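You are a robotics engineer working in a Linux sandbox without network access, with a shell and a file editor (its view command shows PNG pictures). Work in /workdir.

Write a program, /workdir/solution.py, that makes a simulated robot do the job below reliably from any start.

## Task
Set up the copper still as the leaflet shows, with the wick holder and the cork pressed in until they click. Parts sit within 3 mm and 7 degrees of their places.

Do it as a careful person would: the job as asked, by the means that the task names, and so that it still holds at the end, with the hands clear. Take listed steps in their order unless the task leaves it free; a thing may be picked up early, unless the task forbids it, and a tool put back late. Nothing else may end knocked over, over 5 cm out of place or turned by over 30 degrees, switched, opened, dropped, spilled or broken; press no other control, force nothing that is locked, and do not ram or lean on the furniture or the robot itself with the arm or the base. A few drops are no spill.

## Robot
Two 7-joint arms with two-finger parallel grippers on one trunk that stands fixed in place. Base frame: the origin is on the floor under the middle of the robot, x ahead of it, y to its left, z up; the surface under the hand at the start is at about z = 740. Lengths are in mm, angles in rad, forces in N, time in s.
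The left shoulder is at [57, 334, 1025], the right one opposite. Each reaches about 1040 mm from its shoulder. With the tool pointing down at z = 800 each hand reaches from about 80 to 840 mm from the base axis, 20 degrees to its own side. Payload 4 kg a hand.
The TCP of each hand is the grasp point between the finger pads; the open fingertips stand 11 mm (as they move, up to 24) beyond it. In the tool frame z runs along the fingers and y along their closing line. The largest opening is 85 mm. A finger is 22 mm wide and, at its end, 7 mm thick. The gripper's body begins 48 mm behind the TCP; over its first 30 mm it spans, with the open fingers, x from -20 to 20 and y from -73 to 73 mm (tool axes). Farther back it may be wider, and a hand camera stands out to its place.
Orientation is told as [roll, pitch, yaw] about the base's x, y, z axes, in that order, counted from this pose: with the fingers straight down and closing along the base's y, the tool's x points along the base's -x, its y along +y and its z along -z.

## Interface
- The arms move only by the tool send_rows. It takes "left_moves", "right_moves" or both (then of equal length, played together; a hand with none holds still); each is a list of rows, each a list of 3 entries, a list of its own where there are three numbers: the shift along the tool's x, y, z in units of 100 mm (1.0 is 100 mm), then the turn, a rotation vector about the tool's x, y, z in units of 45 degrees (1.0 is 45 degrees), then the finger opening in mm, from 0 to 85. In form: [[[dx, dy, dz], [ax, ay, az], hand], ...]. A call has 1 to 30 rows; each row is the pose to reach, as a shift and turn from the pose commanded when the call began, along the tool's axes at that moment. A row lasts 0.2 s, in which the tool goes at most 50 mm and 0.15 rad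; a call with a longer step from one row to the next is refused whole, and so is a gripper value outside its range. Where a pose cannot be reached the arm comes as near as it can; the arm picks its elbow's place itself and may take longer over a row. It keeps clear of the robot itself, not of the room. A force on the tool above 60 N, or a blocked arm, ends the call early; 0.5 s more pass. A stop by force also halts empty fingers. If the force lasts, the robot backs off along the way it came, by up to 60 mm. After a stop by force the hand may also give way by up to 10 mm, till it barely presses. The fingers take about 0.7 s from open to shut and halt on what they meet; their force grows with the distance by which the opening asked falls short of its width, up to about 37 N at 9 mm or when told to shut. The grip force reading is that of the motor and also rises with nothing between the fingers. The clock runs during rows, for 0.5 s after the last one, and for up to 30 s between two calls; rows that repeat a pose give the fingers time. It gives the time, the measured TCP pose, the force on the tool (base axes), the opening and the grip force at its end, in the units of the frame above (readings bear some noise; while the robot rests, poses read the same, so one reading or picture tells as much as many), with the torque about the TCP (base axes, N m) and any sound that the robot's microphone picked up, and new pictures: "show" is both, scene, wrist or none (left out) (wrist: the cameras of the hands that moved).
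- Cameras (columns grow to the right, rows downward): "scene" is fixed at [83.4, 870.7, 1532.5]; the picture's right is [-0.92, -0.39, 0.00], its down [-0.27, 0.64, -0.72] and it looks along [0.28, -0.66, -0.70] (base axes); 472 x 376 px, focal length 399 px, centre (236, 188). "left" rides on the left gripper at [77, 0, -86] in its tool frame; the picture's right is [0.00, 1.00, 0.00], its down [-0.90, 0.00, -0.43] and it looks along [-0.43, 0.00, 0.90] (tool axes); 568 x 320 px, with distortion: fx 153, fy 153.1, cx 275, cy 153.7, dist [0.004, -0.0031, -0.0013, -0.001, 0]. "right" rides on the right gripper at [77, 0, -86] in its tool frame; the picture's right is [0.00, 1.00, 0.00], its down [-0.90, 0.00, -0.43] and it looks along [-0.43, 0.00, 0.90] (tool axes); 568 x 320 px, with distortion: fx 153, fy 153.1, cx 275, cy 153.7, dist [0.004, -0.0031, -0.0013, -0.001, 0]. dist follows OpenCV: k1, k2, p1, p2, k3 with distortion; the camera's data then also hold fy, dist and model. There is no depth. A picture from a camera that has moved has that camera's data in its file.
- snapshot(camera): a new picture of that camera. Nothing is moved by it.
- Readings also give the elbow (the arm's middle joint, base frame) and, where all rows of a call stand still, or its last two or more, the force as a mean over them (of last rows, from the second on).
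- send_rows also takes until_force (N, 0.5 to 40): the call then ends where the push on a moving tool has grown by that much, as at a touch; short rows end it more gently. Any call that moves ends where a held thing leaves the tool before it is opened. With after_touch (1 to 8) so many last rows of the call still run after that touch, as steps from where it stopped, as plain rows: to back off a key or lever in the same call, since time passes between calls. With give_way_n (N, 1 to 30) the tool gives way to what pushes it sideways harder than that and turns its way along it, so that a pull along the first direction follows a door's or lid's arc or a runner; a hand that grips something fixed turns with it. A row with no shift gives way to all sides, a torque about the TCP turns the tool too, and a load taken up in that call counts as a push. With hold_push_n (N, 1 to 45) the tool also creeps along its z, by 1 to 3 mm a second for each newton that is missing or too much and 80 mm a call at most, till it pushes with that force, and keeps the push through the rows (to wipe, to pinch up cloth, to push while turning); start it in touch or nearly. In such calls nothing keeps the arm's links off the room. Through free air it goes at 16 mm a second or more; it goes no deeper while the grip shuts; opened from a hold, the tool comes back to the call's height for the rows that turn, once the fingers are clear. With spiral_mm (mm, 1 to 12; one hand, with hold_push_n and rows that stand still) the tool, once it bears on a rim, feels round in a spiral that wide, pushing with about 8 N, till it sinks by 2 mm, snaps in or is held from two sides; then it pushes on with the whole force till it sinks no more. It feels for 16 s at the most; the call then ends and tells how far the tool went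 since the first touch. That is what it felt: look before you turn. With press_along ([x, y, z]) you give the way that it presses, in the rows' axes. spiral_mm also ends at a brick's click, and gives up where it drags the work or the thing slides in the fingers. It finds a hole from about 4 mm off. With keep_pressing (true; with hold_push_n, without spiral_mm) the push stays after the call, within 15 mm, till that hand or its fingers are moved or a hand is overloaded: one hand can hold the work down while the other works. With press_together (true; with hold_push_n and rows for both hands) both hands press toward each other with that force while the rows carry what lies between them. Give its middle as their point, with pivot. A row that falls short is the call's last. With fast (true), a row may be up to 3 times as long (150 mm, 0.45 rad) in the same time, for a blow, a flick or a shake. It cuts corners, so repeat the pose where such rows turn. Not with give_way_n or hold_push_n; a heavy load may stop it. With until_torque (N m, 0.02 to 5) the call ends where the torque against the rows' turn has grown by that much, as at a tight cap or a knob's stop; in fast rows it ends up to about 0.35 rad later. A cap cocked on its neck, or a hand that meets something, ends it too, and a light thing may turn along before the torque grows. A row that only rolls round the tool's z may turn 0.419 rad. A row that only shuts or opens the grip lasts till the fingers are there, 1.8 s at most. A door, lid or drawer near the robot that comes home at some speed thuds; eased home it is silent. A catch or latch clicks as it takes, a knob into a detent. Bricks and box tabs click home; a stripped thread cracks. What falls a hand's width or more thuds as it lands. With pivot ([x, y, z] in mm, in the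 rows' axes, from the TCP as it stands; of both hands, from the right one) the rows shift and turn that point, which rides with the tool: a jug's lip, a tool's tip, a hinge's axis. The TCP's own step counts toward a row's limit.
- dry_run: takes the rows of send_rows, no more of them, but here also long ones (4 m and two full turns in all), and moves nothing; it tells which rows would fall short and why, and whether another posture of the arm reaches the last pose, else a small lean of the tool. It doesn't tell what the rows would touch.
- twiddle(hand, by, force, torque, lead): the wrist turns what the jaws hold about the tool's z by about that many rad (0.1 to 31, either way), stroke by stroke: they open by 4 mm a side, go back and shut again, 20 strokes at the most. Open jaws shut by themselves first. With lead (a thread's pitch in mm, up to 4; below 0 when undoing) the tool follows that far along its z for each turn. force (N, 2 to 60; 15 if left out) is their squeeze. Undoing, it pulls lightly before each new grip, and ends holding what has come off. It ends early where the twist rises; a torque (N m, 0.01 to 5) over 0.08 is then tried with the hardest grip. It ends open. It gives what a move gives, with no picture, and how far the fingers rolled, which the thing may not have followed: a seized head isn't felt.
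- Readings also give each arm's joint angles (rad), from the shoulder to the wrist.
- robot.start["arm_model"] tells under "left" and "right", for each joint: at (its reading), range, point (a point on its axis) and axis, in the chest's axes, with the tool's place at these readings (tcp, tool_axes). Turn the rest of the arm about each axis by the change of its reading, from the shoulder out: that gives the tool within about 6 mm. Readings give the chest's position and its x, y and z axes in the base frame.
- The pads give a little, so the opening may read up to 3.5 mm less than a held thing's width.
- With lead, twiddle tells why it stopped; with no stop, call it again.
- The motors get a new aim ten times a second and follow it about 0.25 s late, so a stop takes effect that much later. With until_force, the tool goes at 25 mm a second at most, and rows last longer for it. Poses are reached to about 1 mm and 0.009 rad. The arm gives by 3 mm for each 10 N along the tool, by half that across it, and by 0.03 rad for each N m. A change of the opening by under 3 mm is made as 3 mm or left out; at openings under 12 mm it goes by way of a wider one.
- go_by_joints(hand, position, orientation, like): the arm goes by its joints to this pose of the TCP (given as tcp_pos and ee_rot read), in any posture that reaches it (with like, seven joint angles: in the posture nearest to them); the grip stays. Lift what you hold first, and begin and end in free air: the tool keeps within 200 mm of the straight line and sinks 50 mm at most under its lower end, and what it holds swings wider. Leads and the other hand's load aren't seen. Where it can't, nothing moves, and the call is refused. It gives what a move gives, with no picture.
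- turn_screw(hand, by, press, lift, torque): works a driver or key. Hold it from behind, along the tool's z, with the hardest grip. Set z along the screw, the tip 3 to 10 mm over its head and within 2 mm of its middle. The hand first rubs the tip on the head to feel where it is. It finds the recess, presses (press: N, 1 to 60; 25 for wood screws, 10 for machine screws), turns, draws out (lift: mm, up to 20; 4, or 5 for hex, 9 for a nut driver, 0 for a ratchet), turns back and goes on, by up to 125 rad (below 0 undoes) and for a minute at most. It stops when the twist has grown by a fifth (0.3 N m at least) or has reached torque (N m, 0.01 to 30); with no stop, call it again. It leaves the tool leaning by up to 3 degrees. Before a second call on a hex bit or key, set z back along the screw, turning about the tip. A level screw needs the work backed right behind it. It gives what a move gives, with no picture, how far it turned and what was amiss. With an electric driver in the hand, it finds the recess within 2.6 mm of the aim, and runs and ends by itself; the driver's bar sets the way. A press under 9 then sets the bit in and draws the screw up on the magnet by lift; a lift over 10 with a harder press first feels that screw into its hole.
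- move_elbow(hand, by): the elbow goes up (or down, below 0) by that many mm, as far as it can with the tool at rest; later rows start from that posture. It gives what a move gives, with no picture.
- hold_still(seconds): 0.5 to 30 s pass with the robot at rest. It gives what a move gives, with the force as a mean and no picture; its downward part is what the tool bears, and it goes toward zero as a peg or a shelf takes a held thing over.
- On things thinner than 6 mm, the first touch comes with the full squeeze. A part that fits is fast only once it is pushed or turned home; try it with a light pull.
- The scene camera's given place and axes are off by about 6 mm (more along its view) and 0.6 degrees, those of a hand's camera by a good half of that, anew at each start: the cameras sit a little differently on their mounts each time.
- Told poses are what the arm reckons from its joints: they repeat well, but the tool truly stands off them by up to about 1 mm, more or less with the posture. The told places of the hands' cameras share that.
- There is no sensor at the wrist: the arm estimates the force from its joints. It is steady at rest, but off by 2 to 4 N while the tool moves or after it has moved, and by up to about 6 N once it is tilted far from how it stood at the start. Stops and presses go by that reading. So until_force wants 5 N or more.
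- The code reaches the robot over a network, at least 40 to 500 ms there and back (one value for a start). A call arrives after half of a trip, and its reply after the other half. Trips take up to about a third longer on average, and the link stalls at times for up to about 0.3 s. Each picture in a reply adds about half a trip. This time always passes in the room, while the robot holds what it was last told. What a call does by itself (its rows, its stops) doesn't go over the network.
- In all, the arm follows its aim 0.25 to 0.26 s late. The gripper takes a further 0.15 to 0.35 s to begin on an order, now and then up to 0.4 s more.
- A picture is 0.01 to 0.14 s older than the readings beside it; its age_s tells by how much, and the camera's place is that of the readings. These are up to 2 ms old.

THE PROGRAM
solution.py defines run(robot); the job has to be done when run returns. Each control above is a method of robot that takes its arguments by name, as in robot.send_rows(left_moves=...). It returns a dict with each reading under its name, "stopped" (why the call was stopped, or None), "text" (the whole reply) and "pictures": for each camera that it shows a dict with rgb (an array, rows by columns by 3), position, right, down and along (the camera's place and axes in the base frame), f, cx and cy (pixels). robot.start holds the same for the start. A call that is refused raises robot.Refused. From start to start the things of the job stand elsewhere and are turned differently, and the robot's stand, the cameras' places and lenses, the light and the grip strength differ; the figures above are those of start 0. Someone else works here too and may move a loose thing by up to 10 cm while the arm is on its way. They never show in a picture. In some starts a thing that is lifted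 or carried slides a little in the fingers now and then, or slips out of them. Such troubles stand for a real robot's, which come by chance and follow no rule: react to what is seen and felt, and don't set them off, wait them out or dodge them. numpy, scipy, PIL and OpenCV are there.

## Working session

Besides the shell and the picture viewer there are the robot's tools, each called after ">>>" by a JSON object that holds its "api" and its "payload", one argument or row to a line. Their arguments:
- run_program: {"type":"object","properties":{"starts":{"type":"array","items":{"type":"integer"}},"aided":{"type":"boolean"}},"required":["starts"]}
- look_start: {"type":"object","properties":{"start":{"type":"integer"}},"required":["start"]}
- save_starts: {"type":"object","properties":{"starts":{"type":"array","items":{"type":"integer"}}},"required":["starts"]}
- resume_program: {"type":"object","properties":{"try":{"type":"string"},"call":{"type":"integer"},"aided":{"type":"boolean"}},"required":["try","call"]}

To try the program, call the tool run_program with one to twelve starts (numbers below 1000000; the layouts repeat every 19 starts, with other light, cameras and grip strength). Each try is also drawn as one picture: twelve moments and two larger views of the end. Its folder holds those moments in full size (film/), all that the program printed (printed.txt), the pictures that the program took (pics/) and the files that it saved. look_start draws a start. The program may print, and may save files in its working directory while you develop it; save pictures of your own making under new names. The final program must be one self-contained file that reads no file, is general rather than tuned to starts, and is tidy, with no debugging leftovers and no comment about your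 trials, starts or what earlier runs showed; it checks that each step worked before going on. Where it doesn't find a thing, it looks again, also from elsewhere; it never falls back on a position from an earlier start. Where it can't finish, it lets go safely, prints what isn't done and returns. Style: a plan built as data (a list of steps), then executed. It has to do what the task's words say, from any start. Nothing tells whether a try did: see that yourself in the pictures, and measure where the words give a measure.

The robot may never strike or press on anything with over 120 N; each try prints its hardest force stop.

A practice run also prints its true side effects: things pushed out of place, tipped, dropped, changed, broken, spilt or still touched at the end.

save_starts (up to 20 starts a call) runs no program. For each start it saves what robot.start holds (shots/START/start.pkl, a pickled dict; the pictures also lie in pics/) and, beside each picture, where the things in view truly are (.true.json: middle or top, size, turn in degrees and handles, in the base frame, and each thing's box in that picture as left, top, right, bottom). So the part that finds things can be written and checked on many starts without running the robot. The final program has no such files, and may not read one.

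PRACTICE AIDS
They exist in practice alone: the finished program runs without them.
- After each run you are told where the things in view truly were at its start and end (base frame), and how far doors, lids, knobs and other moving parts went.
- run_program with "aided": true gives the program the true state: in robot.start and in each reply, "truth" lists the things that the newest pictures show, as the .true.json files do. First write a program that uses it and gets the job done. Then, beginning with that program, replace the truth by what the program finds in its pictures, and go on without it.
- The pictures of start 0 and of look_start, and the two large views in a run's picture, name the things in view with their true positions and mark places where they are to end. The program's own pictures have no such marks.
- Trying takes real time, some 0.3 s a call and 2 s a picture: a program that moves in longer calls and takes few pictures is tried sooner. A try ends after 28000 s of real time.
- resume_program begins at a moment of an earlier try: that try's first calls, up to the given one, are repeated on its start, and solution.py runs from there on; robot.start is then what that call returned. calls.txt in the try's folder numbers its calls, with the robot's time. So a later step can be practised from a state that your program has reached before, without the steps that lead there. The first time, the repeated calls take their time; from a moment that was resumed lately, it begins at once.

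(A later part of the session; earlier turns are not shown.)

```bash
cd /workdir && cat src/00_head.py src/10_shape.py src/20_models.py src/25_gripper.py src/45_kit.py
```

```text
"""Sets up the copper still as its leaflet shows.

Lengths are in mm and angles in rad.  A pose is a 4 x 4 matrix.  The file goes
from shapes, over seeing and moving, to the plan (PLAN) and its execution (run).
"""
import contextlib
import itertools
from dataclasses import dataclass, field, replace
from functools import cached_property, lru_cache, partial
from operator import itemgetter

import cv2
import numpy as np
from scipy.spatial import cKDTree
from scipy.spatial.transform import Rotation

TABLE = 740.0
UP = np.array([0.0, 0.0, 1.0])
first = itemgetter(0)


# ---------------------------------------------------------------- poses

def unit(v):
    v = np.asarray(v, float)
    return v / np.maximum(np.linalg.norm(v, axis=-1, keepdims=True), 1e-12)


def wrap(angle, period=2 * np.pi):
    return (angle + period / 2) % period - period / 2


def turn(vector):
    return cv2.Rodrigues(np.asarray(vector, float))[0]


def turn_vector(rotation):
    return Rotation.from_matrix(rotation).as_rotvec()


def pose(position=(0, 0, 0), rotation=None, yaw=0.0):
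    result = np.eye(4)
    result[:3, :3] = turn(UP * yaw) if rotation is None else rotation
    result[:3, 3] = position
    return result


def inverse(p):
    return pose(-p[:3, :3].T @ p[:3, 3], p[:3, :3].T)


def carry(p, points):
    return np.asarray(points, float) @ p[:3, :3].T + p[:3, 3]


def shifted(p, by):
    return pose(p[:3, 3] + by, p[:3, :3])


def yaw_of(p):
    return np.arctan2(p[1, 0], p[0, 0])


def heading_of(tool):
    """The yaw of a tool, as tool_axes takes it."""
    return np.arctan2(-tool[0, 1], tool[1, 1])


def tilt_of(p):
    return np.arccos(np.clip(p[2, 2], -1, 1))


def across(axis):
    """Two unit vectors at right angles to the axis and to each other."""
    one = unit(np.cross([0, 1, 0] if abs(axis[1]) < 0.9 else [1, 0, 0], axis))
    return one, np.cross(axis, one)


def tool_axes(yaw, lean=0.0):
    """The tool's axes; with a lean above 0 the fingers point along the yaw."""
    return turn(UP * yaw) @ turn([0, -lean, 0]) @ np.diag([-1.0, 1.0, -1.0])


# ---------------------------------------------------------------- shapes

GREEN, WOOD, COPPER, BRASS, IRON, STEEL, WHITE, BLUE, PURPLE, HOLE = range(10)
SHINY = (COPPER, BRASS, STEEL)


def mirrors_table(rays, normals, up):
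    """Where a shiny face with these normals shows the table rather than its own colour."""
    return (rays - 2 * (rays * normals).sum(-1, keepdims=True) * normals) @ up < -0.05


@dataclass
class Lathe:
    """A turned surface: rows (radius, height, material of the face that follows),
    outward along the underside, up the outside and inward over the top."""
    rows: list
    origin: tuple = (0, 0, 0)
    axis: tuple = (0, 0, 1)
    exact: bool = True      # False: only a stand-in for the true surface, with no edges to fit


@dataclass
class Block:
    low: tuple
    high: tuple
    material: int


def rod(start, end, radius, material):
    along = np.subtract(end, start)
    length = np.linalg.norm(along)
    return Lathe([(radius, 0, material), (radius, length, material)], np.array(start, float), along / length)


def skin(low, high, step):
    """Points on the faces of a box, a step apart at most."""
    ticks = [np.linspace(a, b, int((b - a) / step) + 2) for a, b in zip(low, high)]
    grid = np.stack(np.meshgrid(*ticks), -1).reshape(-1, 3)
    return grid[((grid == low) | (grid == high)).any(1)]


class Shape:
    """Turned surfaces and blocks in a frame of their own."""

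    def __init__(self, *pieces):
        self.lathes = [p for p in pieces if isinstance(p, Lathe)]
        self.blocks = [p for p in pieces if isinstance(p, Block)]
        self.wooden = any(block.material == WOOD for block in self.blocks)
        faces = []
        for lathe in self.lathes:
            axis = unit(lathe.axis)
            for (r0, z0, material), (r1, z1, _) in zip(lathe.rows, lathe.rows[1:]):
                faces.append([*(lathe.origin + axis * z0), *axis, r0, r1 - r0, (z1 - z0) or 2e-3, material])
        faces = np.array(faces).reshape(-1, 10)
        self.base, self.axis = faces[:, :3], faces[:, 3:6]
        self.radius, self.widening, self.rise = faces[:, 6:9].T
        self.materials = np.r_[faces[:, 9], [b.material for b in self.blocks], -1].astype(int)
        self.points = self._surface(3.0)
        self.middle = (self.points.min(0) + self.points.max(0)) / 2
        self.centre = self.points.mean(0)      # of its mass, nearly
        self.reach = np.linalg.norm(self.points - self.middle, axis=1).max()

    def _surface(self, step):
        clouds = []
        for base, axis, r, dr, dz in zip(self.base, self.axis, self.radius, self.widening, self.rise):
            e1, e2 = across(axis)
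            for s in np.linspace(0, 1, int(np.hypot(dr, dz) / step) + 2):
                a = np.linspace(0, 2 * np.pi, int(6.3 * (r + s * dr) / step) + 1, endpoint=False)[:, None]
                clouds.append(base + axis * s * dz + (r + s * dr) * (np.cos(a) * e1 + np.sin(a) * e2))
        for block in self.blocks:
            clouds.append(skin(block.low, block.high, max(step, np.linalg.norm(np.subtract(block.high, block.low)) / 55)))
        cloud = np.vstack(clouds)
        return cloud[np.unique(np.round(cloud / (0.7 * step)), axis=0, return_index=True)[1]]

    def cast(self, eye, rays):
        """Distance to and number of the face that each unit ray meets first (inf and -1 for none)."""
        offset = eye - self.base
        oz, dz = (offset * self.axis).sum(1), rays @ self.axis.T
        slope = self.widening / self.rise
        r0 = self.radius + slope * oz
        a = 1 - dz ** 2 * (1 + slope ** 2)
        b = rays @ offset.T - dz * (oz + slope * r0)
        c = (offset ** 2).sum(1) - oz ** 2 - r0 ** 2
        with np.errstate(all="ignore"):
            root = np.sqrt(b * b - a * c)
            hits = np.full(a.shape, np.inf)
            for t in ((-b - root) / a, (-b + root) / a):
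                s = (oz + t * dz) / self.rise
                hits = np.where((s >= 0) & (s <= 1) & (t > 0) & (t < hits), t, hits)
            columns = [hits]
            for block in self.blocks:
                t0, t1 = (block.low - eye) / rays, (block.high - eye) / rays
                enter, leave = np.minimum(t0, t1).max(1), np.maximum(t0, t1).min(1)
                columns.append(np.where((enter <= leave) & (enter > 0), enter, np.inf)[:, None])
        hits = np.hstack(columns)
        distance = hits.min(1)
        return distance, np.where(np.isfinite(distance), hits.argmin(1), -1)

    def normals(self, points, faces):
        """The outward normals at points on turned faces."""
        faces = np.clip(faces, 0, len(self.base) - 1)
        offsets, axes = points - self.base[faces], self.axis[faces]
        outward = unit(offsets - axes * (offsets * axes).sum(1, keepdims=True))
        return unit(outward * self.rise[faces, None] - axes * self.widening[faces, None])

    def outline(self, eye, up, step):
        """Points on the creases and the contour that face the eye, the lines' ways there,
        and how plainly they show (up to 1)."""
        points, ways, plain = [], [], []

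        def line(start, end, how_plain=1.0):
            count = max(1, int(np.linalg.norm(end - start) / step))
            points.append(start + np.outer((np.arange(count) + 0.5) / count, end - start))
            ways.append(np.tile(unit(end - start), (count, 1)))
            plain.append(np.full(count, how_plain))

        for lathe in (lathe for lathe in self.lathes if lathe.exact):
            axis = unit(lathe.axis)
            e1, e2 = across(axis)
            rows = np.array(lathe.rows, float)
            local = np.array([e1, e2, axis]) @ (eye - lathe.origin)
            away, bearing = np.hypot(local[0], local[1]) + 1e-9, np.arctan2(local[1], local[0])
            run = unit(np.diff(rows[:, :2], axis=0))
            limit = run[:, 1] * rows[:-1, 0] + run[:, 0] * (local[2] - rows[:-1, 1])
            for i, (r, z, material) in enumerate(rows):
                if r > 0.5 and 0 < i < len(run):
                    a = np.linspace(0, 2 * np.pi, max(8, int(6.3 * r / step)), endpoint=False)
                    facing = [run[k, 1] * away * np.cos(a - bearing) > limit[k] for k in (i - 1, i)]
                    crease = run[i - 1] @ run[i] < 0.75 or rows[i - 1, 2] != material
                    shows = (facing[0] | facing[1]) if crease else (facing[0] != facing[1])
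                    out = np.outer(np.cos(a[shows]), e1) + np.outer(np.sin(a[shows]), e2)
                    points.append(lathe.origin + axis * z + r * out)
                    ways.append(np.outer(np.cos(a[shows]), e2) - np.outer(np.sin(a[shows]), e1))
                    rays, bright = unit(points[-1] - eye), False
                    for k, seen in zip((i - 1, i), facing):
                        normals = out * run[k, 1] - axis * run[k, 0]
                        dim = mirrors_table(rays, normals, up) if rows[k, 2] in SHINY else normals @ up < 0.2
                        bright = bright | (seen[shows] & ~dim)
                    plain.append(np.where(bright, 1.0, 0.25))
                if i < len(run) and run[i, 1] > 0 and abs(limit[i]) < run[i, 1] * away:
                    for side in (-1, 1):
                        a = bearing + side * np.arccos(limit[i] / (run[i, 1] * away))
                        out = np.cos(a) * e1 + np.sin(a) * e2
                        line(*(lathe.origin + axis * h + out * q for q, h, _ in rows[i:i + 2]),
                             0.6 if material in SHINY else 1.0)
        for block in self.blocks:
            (x0, y0, _), (x1, y1, top) = block.low, block.high
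            corners = np.array([[x0, y0, top], [x1, y0, top], [x1, y1, top], [x0, y1, top]], float)
            for i in range(4):
                line(corners[i - 1], corners[i])
        points, ways, plain = np.vstack(points), np.vstack(ways), np.concatenate(plain)
        distance = np.linalg.norm(points - eye, axis=1)
        shows = self.cast(eye, unit(points - eye))[0] > distance - 1.5
        return points[shows], ways[shows], plain[shows]



# ---------------------------------------------------------------- the kit, as measured

def turned(*rows):
    return Shape(Lathe(list(rows)))


def thirds(radius, x=0.0, z=0.0):
    return [np.array([x + radius * np.cos(a), radius * np.sin(a), z]) for a in np.radians([90, 210, 330])]


def collar(outer, inner, low, high, material, origin=(0, 0, 0), chamfer=0.0):
    bore = [(inner + chamfer, high, material), (inner, high - chamfer, HOLE)] if chamfer else [(inner, high, material)]
    return Lathe([(outer, low, material), (outer, high, material), *bore, (inner, low, HOLE)], origin)


def drilled(x, radius, z):
    return Lathe([(radius + 1, z + 0.1, WOOD), (radius, z + 0.1, HOLE), (0, z + 0.1, HOLE)], (x, 0, 0))


def joined(*placed):
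    """One shape out of pairs of a shape and where its origin lies."""
    return Shape(*[replace(lathe, origin=np.add(lathe.origin, at)) for shape, at in placed for lathe in shape.lathes],
                 *[Block(np.add(block.low, at), np.add(block.high, at), block.material)
                   for shape, at in placed for block in shape.blocks])


BOILER_X, COOLER_X = -62.0, 72.0
BOARD = Shape(
    Block((-134.2, -69.35, 0), (134.2, 69.35, 17.7), WOOD),
    collar(25.7, 23.4, 18, 21.5, BRASS, (BOILER_X, 0, 0)),
    collar(20.8, 18.4, 18, 21.5, BRASS, (COOLER_X, 0, 0)),
    *[collar(9, 5, 18, 32, BRASS, at, 1.5) for at in thirds(52, BOILER_X)],
    *[collar(8.2, 4.6, 18, 26, BRASS, at, 1.5) for at in thirds(38, COOLER_X)])
LEG_RACK = Shape(Block((-66.5, -17, 0), (253.5, 17, 26), WOOD),
                 *[drilled(x, r, 26) for x, r in ((93, 6.6), (140, 6.6), (187, 2.6), (234, 4.8))])
PIPE_RACK = Shape(Block((-89.3, -26, 0), (155, 26, 30.5), WOOD), drilled(127, 4.5, 30.5),
                  Lathe([(10, 30.5, WOOD), (10, 54, WOOD)], (-67, 0, 0), exact=False))
LEAFLET = Shape(Block((0, -210, -220), (302, 210, 0), STEEL))
LEAFLET_FOOT = Shape(Block((0, -210, -1), (110, 210, 0), STEEL))
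LEAFLET_REST = pose((0, 0, 10), turn([0, -1.04, 0]))

LAMP = turned((0, 0, BRASS), (22, 0, BRASS), (22, 13, BRASS), (20.5, 16, BRASS), (10.2, 19, BRASS),
              (10.2, 27, BRASS), (7, 27, HOLE), (7, 18, HOLE), (0, 18, HOLE))
FLASK = turned((0, 0, BLUE), (17, 0, BLUE), (17, 32, BLUE), (15, 36, BLUE), (9, 42, BLUE), (9, 50, BLUE),
               (5.4, 50, HOLE), (5.4, 30, HOLE), (0, 30, HOLE))
WICK = turned((0, 0, BRASS), (5.3, 0, BRASS), (6.3, 1, BRASS), (6.3, 8, BRASS), (9, 8, BRASS), (9, 18, BRASS),
              (3.9, 18, STEEL), (3.9, 25, STEEL), (0, 25, STEEL))
FUNNEL = turned((0, 0, STEEL), (4, 0, STEEL), (4, 12, STEEL), (8, 12, STEEL), (17, 24, STEEL), (17, 33, STEEL),
                (15, 33, STEEL), (15, 26, STEEL), (9, 17, STEEL), (0, 13, STEEL))
LEG = turned((0, 0, IRON), (4.5, 0, IRON), (4.5, 12, IRON), (7.4, 12, IRON), (7.4, 52, IRON), (4.5, 52, IRON),
             (4.5, 62.8, IRON), (3.3, 64, IRON), (0, 64, IRON))
TRIVET = Shape(collar(44.7, 40, 0, 11.7, IRON), *[collar(9.5, 5.4, 0, 11.7, IRON, at) for at in thirds(52)])
TRIPOD = Shape(
    Lathe([(20.2, 81, IRON), (28.2, 81, IRON), (28.2, 92, IRON), (20.2, 92, IRON), (20.2, 81, IRON)]),
    *[rod(a, b, 3.8, IRON) for foot, knee, hip in zip(thirds(38), thirds(38, z=20), thirds(27, z=83))
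      for a, b in ((foot, knee), (knee, hip))])
BOILER = turned((0, 0, COPPER), (38, 0, COPPER), (38, 7, COPPER), (43.5, 7, COPPER), (46.6, 15, COPPER),
                (48.5, 23, COPPER), (49, 31, COPPER), (45.2, 39, COPPER), (39.3, 46, COPPER), (29, 53, BRASS),
                (29, 69, BRASS), (27, 69, BRASS), (26.8, 55.2, BRASS), (22.9, 55.2, COPPER), (0, 55, COPPER))
CAN = turned((0, 0, COPPER), (20, 0, COPPER), (20, 8, COPPER), (29.3, 8, COPPER), (29.3, 86, BRASS),
             (29.3, 94, BRASS), (26.9, 94, COPPER), (26.9, 10, COPPER), (0, 10, COPPER))
SIEVE = turned((0, 0, STEEL), (25.3, 0, STEEL), (25.3, 4, STEEL), (6, 4, STEEL), (6, 17, STEEL), (0, 17, STEEL))
COIL = Shape(
    Lathe([(0, 0, BRASS), (3.5, 0, BRASS), (3.5, 22.5, BRASS), (10.5, 22.5, BRASS), (10.5, 25.5, BRASS), (0, 25.5, BRASS)]),
    Lathe([(0, 29, COPPER), (20.5, 32, COPPER), (20.5, 89, COPPER), (8, 92, COPPER)], exact=False),
    Lathe([(8.9, 92, BRASS), (8.9, 126, BRASS), (6, 126, HOLE), (6, 116, HOLE), (0, 116, HOLE)]))
COLUMN = turned((19.6, 0, BRASS), (25.5, 0, BRASS), (25.5, 10, BRASS), (29, 10, COPPER), (29, 56, COPPER),
                (27, 56, COPPER), (27, 18, COPPER), (19.6, 18, HOLE), (19.6, 0, HOLE))
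LID = turned((9.4, 0, BRASS), (25.5, 0, BRASS), (25.5, 6, BRASS), (29.5, 6, BRASS), (29.5, 8.5, BRASS),
             (13.8, 8.5, BRASS), (13.8, 19.5, BRASS), (9.4, 19.5, HOLE), (9.4, 0, HOLE))
BASKET = turned((0, 0, STEEL), (23.5, 0, HOLE), (22.8, 25, PURPLE), (5.8, 25, HOLE), (5.8, 46, STEEL), (0, 46, STEEL))
DOME = turned((0, 40, COPPER), (23.2, 12, COPPER), (23.2, 0, BRASS), (25.5, 0, BRASS), (25.5, 10, BRASS), (29, 10, COPPER), (33.1, 18, COPPER),
              (35, 24, COPPER), (32.3, 30, COPPER), (28, 36, COPPER), (10.4, 46.9, BRASS), (10.4, 60, BRASS),
              (6.6, 60, HOLE), (6.6, 48, HOLE), (0, 48, HOLE))
PIPE_RUN = [(-58, 0, 41.5), (-7.3, 0, 48.8), (57.5, 0, 43.4), (67, 0, 35.2), (67, 0, 18)]
PIPE_HEAD = Shape(
    Lathe([(0, 22, BRASS), (5.5, 22, BRASS), (5.5, 32, BRASS), (10.2, 32, BRASS), (10.2, 58, BRASS),
           (6.3, 58, HOLE), (6.3, 49, HOLE), (0, 49, HOLE)], (-67, 0, 0)))
PIPE = Shape(
    *PIPE_HEAD.lathes,
    *[rod(a, b, 5, COPPER) for a, b in zip(PIPE_RUN, PIPE_RUN[1:])],
    Lathe([(0, 0, BRASS), (4.2, 0, BRASS), (4.2, 9, BRASS), (8.5, 9, BRASS), (8.5, 18, BRASS), (0, 18, BRASS)], (67, 0, 0)))
CORK = turned((0, 0, WOOD), (5.2, 0, WOOD), (6.2, 1, WOOD), (6.2, 9, WOOD), (9.4, 9, WOOD), (9.4, 22, WOOD),
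              (3.8, 22, WOOD), (2.5, 20.5, HOLE), (0, 20.5, HOLE))
THERMOMETER = turned((0, 0, STEEL), (2, 0, STEEL), (2, 22, STEEL), (14.7, 22, STEEL), (14.7, 32, WHITE), (0, 32, WHITE))


# ---------------------------------------------------------------- the gripper

CAMERA_AT = np.array([77.0, 0.0, -86.0])
DRAWN_BACK = pose((0, 0, -30))      # along the fingers, till they are clear of a part
PAD = 11.0      # half the width of a finger


def fingertip(gap):
    """How far the fingertips stand beyond the TCP at this opening."""
    return np.sqrt(57.15 ** 2 - (gap / 2 - 4.9) ** 2) - 32


def finger_boxes(gap):
    """Boxes (low and high corner, in the tool's frame) round the fingers and their links."""
    g, t = gap / 2, fingertip(gap)
    one = np.array([[(-PAD, g, t - 20), (PAD, g + 7.5, t)],
                    [(-PAD, g, t - 38), (PAD, g + 13, t - 20)],
                    [(-19.5, g + 1, t - 46), (19.5, g + 24, t - 36)],
                    [(-19.5, max(g - 12, 0), t - 58), (19.5, g + 32, t - 46)],
                    [(-19.5, 0, -95), (19.5, max(g + 32, 62), t - 58)]])
    other = one * [1, -1, 1]
    other[:, :, 1] = other[:, ::-1, 1]
    return np.vstack([one, other])


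HAND_BOXES = np.array([[(-38, -43, -150), (38, 43, -64)],       # the gripper's body
                       [(-54, -20, -128), (-38, 20, -78)],      # its plug
                       [(38, -22, -128), (102, 22, -76)],       # its camera
                       [(-46, -48, -190), (90, 48, -140)]])     # the wrist's flange


def corners(boxes):
    return boxes[:, list(itertools.product((0, 1), repeat=3)), [0, 1, 2]]


# ---------------------------------------------------------------- the parts

def tipped(shape, tilt, roll=0.0):
    """The pose of a shape that touches a flat top and is turned about x by a tilt, then about y by a roll."""
    rotation = turn([0, roll, 0]) @ turn([tilt, 0, 0])
    return pose(-UP * (shape.points @ rotation[2]).min(), rotation)


def resting_tilts(shape):
    """The tilts at which a shape can rest on a flat top, from 0 on, and the one from which it falls back to 0."""
    points, middle = shape.points[:, 1:], shape.centre[1:]
    is_round = len(shape.lathes) == 1 or shape is COIL
    if is_round:
        profile = np.c_[np.hypot(*shape.points[:, :2].T), points[:, 1]]
        points, middle = np.vstack([profile, profile * (-1, 1)]), middle * (0, 1)
    tilts = np.radians(np.arange(0, 360, 2))
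    heights = ((middle - points) @ [np.sin(tilts), np.cos(tilts)]).max(0)
    rests = (np.roll(heights, 1) > heights) & (heights <= np.roll(heights, -1)) & ((tilts < 3.15) | (not is_round))
    return tilts[rests], tilts[np.argmax(np.diff(heights) < 0)]


def is_steady(shape, tilt):
    """Whether a shape that rests at this tilt comes back from a good nudge to any side."""
    heights = [carry(tipped(shape, tilt + more, roll), shape.centre)[2]
               for more, roll in ((0, 0), (-0.4, 0), (0.4, 0), (0, -0.4), (0, 0.4))]
    return min(heights) > heights[0] - 0.4


@dataclass(frozen=True)
class Grip:
    """A line on a part along which the pads can take it, the part's width there, and how much of the line
    they have to touch.  The fingers come along the part's -z and close along its y, or else along these axes
    turned by a rotation vector.  leans: they may also come at a slant about the line that they close along.
    lifts: False if it is only good for dragging the part."""
    width: float
    start: tuple
    end: tuple
    turned: tuple = (0, 0, 0)
    leans: bool = True
    least: float = 5.0
    lifts: bool = True


def round_grip(width, low, high, least=5.0):
    return Grip(width, (0, 0, low), (0, 0, high), least=least)


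def flat_grip(low, high, inner, outer):
    """On two faces that are square to the part's axis."""
    return Grip(high - low, (0, -inner, (low + high) / 2), (0, -outer, (low + high) / 2), (np.pi / 2, 0, 0), False)


LEANS = ((-0.6, 0), (-0.3, 0), (0.3, 0), (0.6, 0), (0, -0.25), (0, 0.25))      # of a part that leans on something


class Kind:
    """A sort of part.  period: the turn about its own axis after which it looks the same (0 for any).
    topples: it is as likely to lie as to stand.  reversible: it is the same upside down."""

    def __init__(self, shape, *grips, period=0.0, topples=False, reversible=False):
        tilts, self.brink = resting_tilts(shape)
        self.shape, self.grips, self.period, self.stands = shape, grips, period, self.brink > 0.28
        tilts = tilts[(tilts < 1.6) | (not reversible)]
        self.rests = [tipped(shape, tilt) for tilt in tilts]
        self.leanings = [tipped(shape, tilt + more, roll) for tilt in tilts for more, roll in LEANS[:6 if period else 4]
                         if period or 0 < tilt + more < np.pi]
        self.steady = [tipped(shape, tilt) for tilt in tilts if is_steady(shape, tilt)]
        self.usual = [rest for rest in self.rests if tilt_of(rest) < (1.7 if topples else 0.1)]

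    def period_at(self, rest):
        return self.period if abs(rest[2, 2]) > 0.99 else WHOLE


THIRD, WHOLE = 2 * np.pi / 3, 2 * np.pi
LEGS = ["first leg", "second leg", "third leg"]
RACKS = {"leg rack": (LEG_RACK, {name: (x, 0, 14) for name, x in zip(LEGS, (-47, 0, 47))}),
         "pipe rack": (PIPE_RACK, {"pipe": (0, 0, 21)})}
KINDS = {
    "boiler": Kind(BOILER, round_grip(58, 53, 69), round_grip(76, 0, 7)),
    "dome": Kind(DOME, round_grip(20.8, 47, 60), round_grip(51, 0, 10), round_grip(70, 22, 26, 3)),
    "can": Kind(CAN, round_grip(58.4, 8, 94)),
    "column": Kind(COLUMN, round_grip(58, 10, 56)),
    "trivet": Kind(TRIVET, *[Grip(6.2, *map(tuple, carry(pose(yaw=yaw), [(0, -41.6, 0), (0, -41.6, 11.7)])), (0, 0, yaw))
                             for yaw in (0, -0.45, 0.45)], period=THIRD, reversible=True),
    "tripod": Kind(TRIPOD, Grip(56.4, (0, 0, 81), (0, 0, 92), (0, 0, np.pi / 2)),
                   Grip(7.6, (0, 38, 0), (0, 38, 19), (0, 0, np.pi / 2), least=12), period=THIRD),
    "basket": Kind(BASKET, round_grip(12, 25, 46), round_grip(46.6, 0, 25)),
    "flask": Kind(FLASK, round_grip(34, 0, 32), round_grip(18, 42, 50)),
    "lid": Kind(LID, round_grip(27.6, 8.5, 19.5), round_grip(51, 0, 6), round_grip(59, 6, 8.5, 2)),
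    "lamp": Kind(LAMP, round_grip(44, 0, 13), round_grip(20.4, 19, 27)),
    "sieve": Kind(SIEVE, round_grip(12, 4, 17), round_grip(50.6, 0, 4, 3)),
    "coil": Kind(COIL, round_grip(17.8, 93, 121, 20), round_grip(42, 48, 78, 18),
                 replace(round_grip(7, 0, 22, 12), lifts=False), topples=True),
    "funnel": Kind(FUNNEL, round_grip(34, 24, 33), round_grip(8, 0, 12), topples=True),
    "thermometer": Kind(THERMOMETER, round_grip(29.4, 22, 32), flat_grip(22, 32, 3, 14.7), topples=True),
    "wick holder": Kind(WICK, round_grip(18, 8, 18), flat_grip(0, 25, -3.9, 3.9), topples=True),
    "cork": Kind(CORK, round_grip(18.8, 9, 22), flat_grip(0, 22, -5.2, 5.2), topples=True)}
LOOSE = list(KINDS)
KINDS.update(dict.fromkeys(LEGS, Kind(LEG, round_grip(14.8, 12, 52), flat_grip(0, 64, -3.3, 3.3), reversible=True)),
             pipe=Kind(PIPE, *[Grip(10, (-24, 0, 46.4), (0, 0, 48.2), (roll, 0, 0)) for roll in (0, -0.3, 0.3)],
                       *[Grip(10, (-2, 0, 48.4), (24, 0, 46.2), tuple(turn_vector(turn([0, 0.083, 0]) @ turn([roll, 0, 0]))))
                         for roll in (-1.55, -1.25, 1.25, 1.55)], period=WHOLE))


def racked(name, gone=()):
    """A rack with the parts that stand in it, taken as one thing."""
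    rack, parts = RACKS[name]
    return Kind(joined((rack, (0, 0, 0)), *[(KINDS[part].shape, at) for part, at in parts.items() if part not in gone]),
                period=WHOLE)
```

```bash
cd /workdir && cat src/50_room.py src/60_hand.py
```

```text
# ---------------------------------------------------------------- the room

FAR = 30.0           # clearances are not told apart beyond this
TALLEST = 100.0      # no part stands higher on the table


class Trouble(Exception):
    """A step did not go as it should."""


class Obstacle:
    """Points to keep away from, by a margin more than from others."""

    def __init__(self, points, margin=0.0):
        self.points, self.margin = np.asarray(points, np.float32), margin
        self.low, self.high = self.points.min(0) - margin, self.points.max(0) + margin

    def near(self, low, high):
        return (self.low < high + FAR).all() and (self.high > low - FAR).all()


class Thing:
    """A shape at its place in the room."""

    def __init__(self, name, shape, place, margin=0.0):
        self.name, self.shape, self.margin = name, shape, margin
        self.put(place)

    def put(self, place):
        self.pose, self.middle = place, carry(place, self.shape.middle)
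        self.body = Obstacle(carry(place, self.shape.points), self.margin)


def box_clearance(boxes, points):
    """The least distance from boxes to points, below 0 where a point is inside one."""
    points = points[((points > boxes[:, 0].min(0) - FAR) & (points < boxes[:, 1].max(0) + FAR)).all(1)]
    if not len(points):
        return FAR
    outside = [np.abs(points[:, k, None] - boxes[:, :, k].mean(1)) - np.ptp(boxes[:, :, k], axis=1) / 2
               for k in range(3)]
    return np.maximum(np.maximum(outside[0], outside[1]), outside[2]).min()


class Room:
    """The table, the walls to its right and behind it, and the things on it that are not in a hand."""

    def __init__(self, table):
        self.table, self.things = table, {}
        self.missing = {}             # the things that are to be looked for, and where they were last
        self.floor = TABLE + 280      # all that has not been found yet is taken to be lower than this
        sides = [(a + b) / 2 for a, b in zip(table, np.roll(table, 1, axis=0))]
        outward = unit(sides - table.mean(0))
        self.walls = [(outward[i], outward[i] @ sides[i]) for i in (outward[:, 1].argmin(), outward[:, 0].argmax())]

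    def add(self, thing):
        self.things[thing.name] = thing
        self.missing.pop(thing.name, None)

    def lose(self, thing):
        self.things.pop(thing.name, None)
        self.missing[thing.name] = thing.middle
        self.floor = max(self.floor, TABLE + min(2 * thing.shape.reach, TALLEST))

    def bodies(self, skip=()):
        return [thing.body for thing in self.things.values() if thing not in skip]

    def wall_clearance(self, points):
        sill = np.where(points[:, 2] > TABLE + 230, 28, 8)
        return min((offset - points[:, :2] @ normal - sill).min() for normal, offset in self.walls)

    def clearance(self, tool, boxes, obstacles, floor):
        """How far boxes that ride with the tool stay from the walls and these obstacles, and thrice
        how far from the floor's height."""
        points = carry(tool, corners(boxes).reshape(-1, 3))
        low, high, back = points.min(0), points.max(0), inverse(tool).astype(np.float32)
        least = min(FAR, 3 * (low[2] - floor), self.wall_clearance(points))
        for obstacle in obstacles:
            if least > 0 and obstacle.near(low, high):
                local = obstacle.points @ back[:3, :3].T + back[:3, 3]
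                grown = np.float32(boxes + [[-obstacle.margin], [obstacle.margin]])
                least = min(least, box_clearance(grown, local))
        return least

    def arm_clearance(self, spine, obstacles, radius=52.0):
        """The same for an arm that runs through these points."""
        least = min(FAR, self.wall_clearance(spine) - radius)
        for start, end in zip(spine, spine[1:]):
            low, high, along = np.minimum(start, end) - radius, np.maximum(start, end) + radius, end - start
            for obstacle in obstacles:
                if obstacle.near(low, high):
                    offsets = obstacle.points - start
                    offsets -= np.outer(np.clip(offsets @ along / (along @ along), 0, 1), along)
                    least = min(least, np.sqrt((offsets ** 2).sum(1).min()) - radius - obstacle.margin)
        return least


# ---------------------------------------------------------------- arms

WRIST = np.array([0.0, 0.0, -310.0])      # where the wrist's axes meet, in the tool's frame
ROOMY = 10.0                              # the clearance that is kept on the way
LEEWAY = 0.2                              # the angle that is kept from the joints' ends


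class Chain:
    """An arm's joints, to foresee its postures."""

    def __init__(self, model, chest):
        self.rest, self.limits = np.array(model["at"]), np.array(model["range"])
        self.points, self.axes = np.array(model["point"]) + chest, unit(model["axis"])
        self.tool = pose(np.array(model["tcp"]) + chest, np.array(model["tool_axes"]).T)
        self.shoulder = np.r_[self.points[0, :2], self.points[1, 2]]
        self.upper, self.lower = np.linalg.norm(self.points[[3, 5]] - self.points[[1, 3]], axis=1)

    def forward(self, joints):
        """The tool's pose, and a point on each joint's axis with that axis."""
        rotation, shift, points, axes = np.eye(3), np.zeros(3), [], []
        for point, axis, angle in zip(self.points, self.axes, joints - self.rest):
            points.append(rotation @ point + shift)
            axes.append(rotation @ axis)
            rotation = rotation @ turn(axis * angle)
            shift = points[-1] - rotation @ point
        return pose(shift, rotation) @ self.tool, np.array(points), np.array(axes)

    def spine(self, joints):
        return self.forward(joints)[1][[1, 3, 5, 6]]

    def in_reach(self, goal):
        return 265 < np.linalg.norm(carry(goal, WRIST) - self.shoulder) < self.upper + self.lower - 16

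    def step(self, joints, goal, free=1.0):
        """The least change of the free joints that brings the tool to a goal close by, or None."""
        for _ in range(10):
            tool, points, axes = self.forward(joints)
            miss = np.r_[(goal[:3, 3] - tool[:3, 3]) / 300, cv2.Rodrigues(goal[:3, :3] @ tool[:3, :3].T)[0][:, 0]]
            if np.linalg.norm(miss) < 3e-3:
                return joints
            rates = np.vstack([np.cross(axes, tool[:3, 3] - points).T / 300, axes.T]) * free
            change = rates.T @ np.linalg.solve(rates @ rates.T + 1e-4 * np.eye(6), miss)
            joints = joints + change / max(1, 2 * np.abs(change).max())
        return None

    def posture(self, goal):
        """The joints that bring the tool to the goal with the elbow straight up, or None."""
        if not self.in_reach(goal):
            return None
        out = carry(goal, WRIST) - self.shoulder
        a, b, c = self.upper, self.lower, np.linalg.norm(out)
        pitch = np.arccos(out[2] / c) - np.arccos((a * a + c * c - b * b) / (2 * a * c))
        bend = np.arccos((c * c - a * a - b * b) / (2 * a * b))
        point = np.arctan2(goal[:2, 2] @ unit(out[:2]), goal[2, 2]) % (2 * np.pi)
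        joints = np.array([np.arctan2(out[1], out[0]) * self.axes[0, 2], pitch, 0, bend, 0, point - pitch - bend, 0])
        tool, _, axes = self.forward(joints)
        joints[6] = np.arctan2(np.cross(tool[:3, 0], goal[:3, 0]) @ axes[6], tool[:3, 0] @ goal[:3, 0])
        joints = self.step(joints, goal, np.arange(7) != 2)
        return None if joints is None else wrap(joints)

    def arc(self, postures, goal, pace):
        """The tool's poses, row by row, on an even way of the joints through these postures."""
        tools = [self.forward(joints)[0] for a, b in zip(postures, postures[1:])
                 for joints in np.linspace(a, b, int(np.abs(b - a).max() / 0.1) + 2)[1:]]
        tools = [self.forward(postures[0])[0], *tools[:-1], goal]
        return [p for a, b in zip(tools, tools[1:]) for p in between(a, b, pace - 6, 0.12)]

    def leeway(self, joints):
        """The least angle that is left to any joint's end.  A stretched elbow or wrist counts as one,
        and so does an upper arm that stands upright and twisted, as it may swing round from there."""
        if joints is None:
            return -1.0
        return min((joints - self.limits[:, 0]).min(), (self.limits[:, 1] - joints).min(),
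                   joints[3] - 0.15, joints[5] - 0.1, 0.7 + 2 * abs(joints[1]) - abs(joints[2]))


def between(start, goal, pace, swing=0.14, least=1):
    """Evenly spaced poses after the start up to the goal, at most a pace and a swing apart."""
    shift, spin = goal[:3, 3] - start[:3, 3], turn_vector(goal[:3, :3] @ start[:3, :3].T)
    count = int(np.ceil(max(np.linalg.norm(shift) / pace, np.linalg.norm(spin) / swing, least)))
    return [pose(start[:3, 3] + shift * s, turn(spin * s) @ start[:3, :3])
            for s in np.arange(1, count + 1) / count]


def sweep(start, goal, corners_on_way, yaw, pace):
    """Poses from the start over some points to the goal, resting a row at each of them.  The tool turns
    on the legs that are not upright, going round the vertical by the given yaw."""
    points = np.array([start[:3, 3], *corners_on_way, goal[:3, 3]])
    legs = np.diff(points, axis=0)
    level = np.linalg.norm(legs[:, :2], axis=1) + 1e-3 * (np.arange(len(legs)) == len(legs) // 2)
    marks = np.r_[0, np.cumsum(level) / level.sum()]
    lean = turn_vector(turn(-UP * yaw) @ goal[:3, :3] @ start[:3, :3].T)
    poses = []
    for point, leg, before, after in zip(points, legs, marks, marks[1:]):
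        count = np.ceil(max(np.linalg.norm(leg) / pace, (after - before) * np.linalg.norm(UP * yaw + lean) / 0.125))
        for s in np.arange(1, count + 1) / max(count, 1):
            share = before + s * (after - before)
            poses.append(pose(point + s * leg, turn(UP * yaw * share) @ turn(lean * share) @ start[:3, :3]))
        poses += poses[-1:] * int(count > 0)
    return poses[:-1] or [goal]


class Link:
    """The robot, the newest of its readings, and how many clicks it has heard."""

    def __init__(self, robot):
        self.robot, self.readings, self.clicks = robot, robot.start, 0

    def call(self, control, **arguments):
        try:
            reply = getattr(self.robot, control)(**arguments)
        except self.robot.Refused as reason:
            raise Trouble(f"{control} was refused: {reason}") from reason
        if "left_tcp_pos" in reply:
            self.readings = reply
        self.clicks += any(sound in str(reply.get("heard")) for sound in ("snap", "click"))
        return reply


class Hand:
    """One arm with its gripper and camera.  It moves only while the other one is parked."""

    def __init__(self, link, name):
        self.link, self.name, self.mount = link, name, Mount()
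        self.side = 1 if name == "left" else -1
        self.chain = Chain(link.readings["arm_model"][name], np.array(link.readings["chest position"]))
        self.aim, self.opening = self.pose, 85.0
        self.room = self.other = None
        self.load = self.hold = None      # the thing in the fingers, and its pose in the tool's frame
        self.home = pose((345, 55 + 345 * self.side, 1070), tool_axes(self.side * np.pi / 2))
        self.aloft = self.chain.posture(self.home) * (1, 0, 0, 0, 0, 0, 1) + (0, 0, 0, 1.35, 0, 0.45, 0)
        spine = np.vstack([self.chain.spine(self.aloft), self.chain.forward(self.aloft)[0][:3, 3]])
        self.parked = Obstacle(np.vstack([np.linspace(a, b, 12) for a, b in zip(spine, spine[1:])]), 75)
        self.foot = Obstacle(self.chain.shoulder + np.outer(np.arange(-300, 30, 30), UP), 60)
        self.is_parked = self.adrift = False
        self.hooked = False      # a finger reaches under a part
        self.failures = 0      # at the present step

    def reading(self, what):
        return np.array(self.link.readings[f"{self.name}_{what}"], float)

    @property
    def pose(self):
        return pose(self.reading("tcp_pos"),
                    Rotation.from_euler("xyz", self.reading("ee_rot")).as_matrix() @ tool_axes(0))

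    @property
    def gap(self):
        return float(self.reading("finger_gap"))

    # -- what is in the way

    def boxes(self):
        """Boxes round the hand: with its load, which may slide a little, or else at the opening
        that it has and the one that it is to have."""
        boxes = [finger_boxes(self.gap), HAND_BOXES]
        if self.load:
            points = self.load.shape.points
            for slab in np.array_split(carry(self.hold, points[np.argsort(points[:, 2])]), 3):
                boxes.append([[slab.min(0) - (7, 0, 0), slab.max(0) + (7, 0, 9)]])
        elif abs(self.opening - self.gap) > 3:
            boxes.append(finger_boxes(self.opening))
        return np.vstack(boxes)

    def clearance(self, tool, boxes, floor=None):
        obstacles = [*self.room.bodies(), self.other.parked, self.other.foot, self.foot]
        return self.room.clearance(tool, boxes, obstacles, floor or self.room.floor)

    def has_room(self, tool, opening):
        """Whether the hand itself can be at a pose and open there."""
        boxes = np.vstack([finger_boxes(self.gap), finger_boxes(opening), HAND_BOXES])
        return self.clearance(tool, boxes, TABLE - 1) > -1 and self.ease(self.chain.posture(tool)) > LEEWAY / 2

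    def ease(self, joints, margin=5.0):
        """The leeway of a posture; below 0 if the arm comes within the margin of something in it."""
        leeway, obstacles = self.chain.leeway(joints), [*self.room.bodies(), self.other.parked]
        if leeway > 0 and self.room.arm_clearance(self.chain.spine(joints), obstacles) < margin:
            return -1.0
        return leeway

    def passable(self, poses, margin):
        """Whether the hand can go through these poses from where it is.  Straight above the way's ends
        it keeps the margin, or the room that it has at them; from there on more and more."""
        boxes, joints = self.boxes(), self.reading("joint angles")
        if not all(map(self.chain.in_reach, poses[2:])):
            return False
        ends = [(end, min(margin, self.clearance(end, boxes) - 1)) for end in (self.aim, poses[-1])]
        for p in (p for a, b in zip([self.aim, *poses], poses) for p in between(a, b, 2 * ROOMY)):
            needs = [least + np.linalg.norm((p - end)[:2, 3]) / 8 + 15 * np.linalg.norm((p - end)[:3, :3])
                     for end, least in ends]
            if self.clearance(p, boxes) < min(ROOMY, *needs):
                return False
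        least = min(LEEWAY / 2, self.ease(joints) - 0.02)
        for p in poses:
            joints = self.chain.step(joints, p)
            if joints is None or self.ease(joints) < least:
                return False
        return True

    def route(self, goal, patience=0):
        """Rows that lead to the goal, as low and as short as there is room for, or None."""
        there = self.chain.posture(goal)
        if there is None:
            return None
        here, start = self.reading("joint angles"), self.aim
        swing = (there - here) @ (1, 0, -1, 0, 0, 0, 1) * self.chain.axes[0, 2]      # roughly the turn about the vertical
        yaw = swing + wrap(heading_of(goal) - heading_of(start) - swing)
        a, b = start[:3, 3], goal[:3, 3]
        top = max(a[2], b[2])
        ways = [[]] + [[(*a[:2], top + up), (*b[:2], top + up)] for up in (0, 35, 70, 120, 180)]
        chance, pace = np.random.default_rng(0), 36 if self.load else 46
        detours, postures = [], [there]
        for _ in range(patience):
            bearing, out = self.side * chance.uniform(-1.1, 0.5), chance.uniform(300, 580)
            hub = (*(self.chain.shoulder[:2] + out * np.array([np.cos(bearing), np.sin(bearing)])),
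                   chance.uniform(860, 1130))
            detours.append([a + UP * chance.choice([0, 30, 70]), hub, b + UP * chance.choice([0, 30, 70])])
            postures.append((here + there) / 2 + chance.normal((0, -0.3, 0, 0, 0, 0, 0), 0.25))
        detours.sort(key=lambda way: np.linalg.norm(np.diff([a, *way, b], axis=0), axis=1).sum())
        for margin in (ROOMY, 2.0):
            for poses in itertools.chain((sweep(start, goal, way, yaw, pace) for way in ways + detours),
                                         (self.chain.arc([here, via, there], goal, pace) for via in postures)):
                if self.passable(poses, margin):
                    return poses
        return None

    # -- moving

    def send(self, poses, **options):
        """One call of rows.  Returns the reply; "done" in it tells that no stop or limit cut it short."""
        steps = [inverse(self.aim) @ p for p in poses]
        rows = [[(s[:3, 3] / 100).tolist(), (turn_vector(s[:3, :3]) / (np.pi / 4)).tolist(), float(self.opening)]
                for s in steps]
        reply = self.link.call("send_rows", **{f"{self.name}_moves": rows}, **options)
        reply["done"] = not reply["stopped"] and "out of reach" not in reply["text"]
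        if reply["done"]:
            self.aim = poses[-1]
        elif "until_force" in options:
            way = unit((poses[-1] - self.aim)[:3, 3])
            self.aim = shifted(self.aim, way * (way @ (self.pose - self.aim)[:3, 3]))
        else:
            self.aim = self.pose
        self.adrift |= not reply["done"]
        self.mind_load(reply)
        return reply

    def mind_load(self, reply):
        thing = self.load
        if thing:
            thing.put(self.pose @ self.hold)
            if "left the tool" in (reply["stopped"] or "") or self.gap < 2.5:
                self.load = None
                self.room.lose(thing)
                raise Trouble(f"the {thing.name} slipped out of the fingers")

    def follow(self, poses):
        """Through these poses, with more rows where a joint would have to hurry and the elbow might stray."""
        joints, rows = self.reading("joint angles"), []
        for before, after in zip([self.aim, *poses], poses):
            then = self.chain.step(joints, after)
            then = joints if then is None else then
            rows += between(before, after, 49, 0.149, np.clip(np.abs(then - joints).max() / 0.17, 1, 4))
            joints = then
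        for row in range(0, len(rows), 23):
            reply = self.send(rows[row:row + 23])
            if not reply["done"]:
                raise Trouble(f"the {self.name} arm was stopped: {reply['stopped'] or 'out of reach'}")

    def feel_to(self, goal, pace, force):
        """Straight toward a pose till the push grows by that force; returns how far above it the tool is."""
        poses = between(self.aim, goal, pace)
        for row in range(0, len(poses), 30):
            if not self.send(poses[row:row + 30], until_force=force)["done"]:
                break
        return self.pose[2, 3] - goal[2, 3]

    def clear_above(self, tool, least=0.0):
        """The lowest pose straight above a tool's from which the hand can travel, or else the roomiest in reach."""
        boxes, tried = self.boxes(), []
        for above in (shifted(tool, UP * up) for up in np.arange(least, 200, 5)):
            if tried and (tried[-1][0] > ROOMY + 2 or self.chain.leeway(self.chain.posture(above)) < LEEWAY / 2):
                break
            tried.append((self.clearance(above, boxes), above))
        return max(tried, key=first)[1]

    def rise(self):
        """Up into free air; hooked and empty fingers draw back first."""
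        hooked, self.hooked = self.hooked and not self.load, False
        if hooked:
            self.follow(between(self.aim, self.aim @ DRAWN_BACK, 8))
        goal = self.clear_above(self.aim, 10 + max(0.0, (self.pose - self.aim)[2, 3]))
        self.follow(list(filter(self.chain.in_reach, between(self.aim, goal, 14))))
        if self.adrift:      # after a stop or a push, where the arm is told to be is only roughly known
            self.by_joints(self.aim, self.reading("joint angles"))

    def by_joints(self, goal, like):
        turned_by = Rotation.from_matrix(goal[:3, :3] @ tool_axes(0)).as_euler("xyz")
        reply = self.link.call("go_by_joints", hand=self.name, position=goal[:3, 3].tolist(),
                               orientation=turned_by.tolist(), like=like.tolist())
        self.aim, self.adrift = self.pose if reply["stopped"] else goal, False
        self.mind_load(reply)

    def settle_elbow(self, goal):
        """To the goal, with the elbow straight up."""
        self.by_joints(goal, self.chain.posture(goal))

    def bear_down(self, force, depth):
        """Presses down, step by step, till the push reaches a force (half of it after a click) or the tool has
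        sunk by a depth; then eases off.  The arm yields outward under a push, so it is aimed inward by as much."""
        tool, points, axes = self.chain.forward(self.reading("joint angles"))
        rates = np.cross(axes, tool[:3, 3] - points)
        give = 0.36 * (rates.T @ rates[:, 2]) / (rates[:, 2] @ rates[:, 2]) * (1, 1, 0)      # mm for each N
        start, bottom, clicks, push = self.aim, self.pose[2, 3] - depth, self.link.clicks, 0.0
        for down in np.arange(2, depth + 1.3 * force, 2):
            done = self.send([shifted(start, -UP * down - give * (push + 3))])["done"]
            push = max(self.reading("force")[2], 0)
            note("bear", down, (self.pose - start)[:3, 3], self.reading("force"), self.link.readings.get("heard") or "")  # DEV
            if not done or self.pose[2, 3] < bottom or push > force / (1 + (self.link.clicks > clicks)):
                break
        self.send(between(self.aim, shifted(start, UP * ((self.aim - start)[2, 3] + 0.6 * push) - 3 * give), 4))
        note("eased", (self.pose - start)[:3, 3], self.reading("force"))  # DEV
        self.adrift = True

    def push(self, poses=None, **options):
        """Presses down lightly, where it stands or while it goes through some poses."""
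        reply = self.send(poses or [self.aim] * 10, hold_push_n=8,
                          press_along=(-UP @ self.aim[:3, :3]).tolist(), **options)
        self.aim, self.adrift = self.pose, True
        return reply

    def wiggle(self):
        """Presses lightly while it goes round a small circle and twists to and fro."""
        angles = np.linspace(0, 2 * WHOLE, 25)[1:]
        swell = np.minimum(np.minimum(angles, angles[-1] - angles) / 2, 1)
        motions = [np.array([1.3 * np.cos(a), 1.3 * np.sin(a), 0, 0, 0, 0.02 * np.sin(1.5 * a)]) for a in angles]
        return self.push([moved(self.aim, size * motion, self.load.middle) for motion, size in zip(motions, swell)])

    def mind_elbow(self, twist=0.5):
        """Brings the elbow up again if it has swung to the side by a twist of the upper arm."""
        if abs(self.reading("joint angles")[2]) > twist:
            if self.clearance(self.aim, self.boxes()) > 2 * ROOMY and self.chain.posture(self.aim) is not None:
                self.settle_elbow(self.aim)
            else:
                self.mind_load(self.link.call("move_elbow", hand=self.name, by=300))

    def go_home(self):
        if np.linalg.norm((self.home - self.aim)[:3, 3]) > 1:
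            self.mind_elbow()
            self.follow(self.route(self.home, 100) or between(self.aim, self.home, 20))

    def travel(self, goal):
        """To any pose in free air; where there is no way from here, by way of the home pose."""
        for prepare in (self.take_turn, partial(self.mind_elbow, 0.05), self.go_home, partial(self.mind_elbow, 0.05)):
            prepare()
            poses = self.route(goal, 60)
            if poses:
                self.follow(poses)
                return self.mind_elbow()
        raise Trouble(f"the {self.name} arm finds no free way")

    def park(self):
        """Lifts the arm high above the table, out of the other one's way."""
        if not self.is_parked:
            self.go_home()
            self.by_joints(self.chain.forward(self.aloft)[0], self.aloft)
            self.is_parked = True

    def take_turn(self):
        self.other.park()
        if self.is_parked:
            self.settle_elbow(self.home)
            self.is_parked = False
        self.mind_elbow()

    def grip(self, opening):
        self.opening = opening
        return self.send([self.aim])

    # -- looking

    def look(self):
        reply = self.link.call("snapshot", camera=self.name)
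        return Shot(reply["pictures"][self.name], self.pose, self.gap, self.mount, bool(self.load))

    def look_at(self, target, distance, slant=0.0, facing=None):
        """A picture of a point from about that distance, along a line about that far off the vertical,
        if it can be had.  facing: the yaw that the line should have."""
        self.take_turn()
        options = []
        for yaw, far, off, steep in itertools.product(
                np.arange(12) * np.pi / 6 + (facing or 0), (1, 1.25, 1.6, 2.1),
                (-0.15, -0.45, 0.1), {slant, -slant, 0.3, -0.3, 0.6, -0.6, 0.9}):
            axes = tool_axes(yaw, steep + off)
            line = turn(UP * yaw) @ (np.sin(steep), 0, -np.cos(steep))
            tool = pose(target - far * distance * line - axes @ CAMERA_AT, axes)
            cost = (2.5 * np.log(far) + 3.5 * abs(abs(steep) - slant) + 0.5 * abs(off + 0.1) + 0.3 * abs(steep + off)
                    + np.linalg.norm(tool[:3, 3] - self.aim[:3, 3]) / 600
                    + (0.12 * (3 - np.trace(axes.T @ self.aim[:3, :3])) if facing is None
                       else 1.2 * abs(wrap(yaw + np.pi * (steep < 0) - facing))))
            if self.chain.in_reach(tool):
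                options.append((cost, tool))
        boxes, tries = self.boxes(), 0
        for _, tool in sorted(options, key=lambda option: option[0]):
            if self.clearance(tool, boxes) > ROOMY + 2 and self.ease(self.chain.posture(tool)) > LEEWAY + 0.1:
                poses, tries = self.route(tool, 10), tries + 1
                if poses:
                    self.follow(poses)
                    self.mind_elbow()
                    return self.look()
                if tries > 12:
                    break
        raise Trouble(f"the {self.name} camera can't get a view")
```

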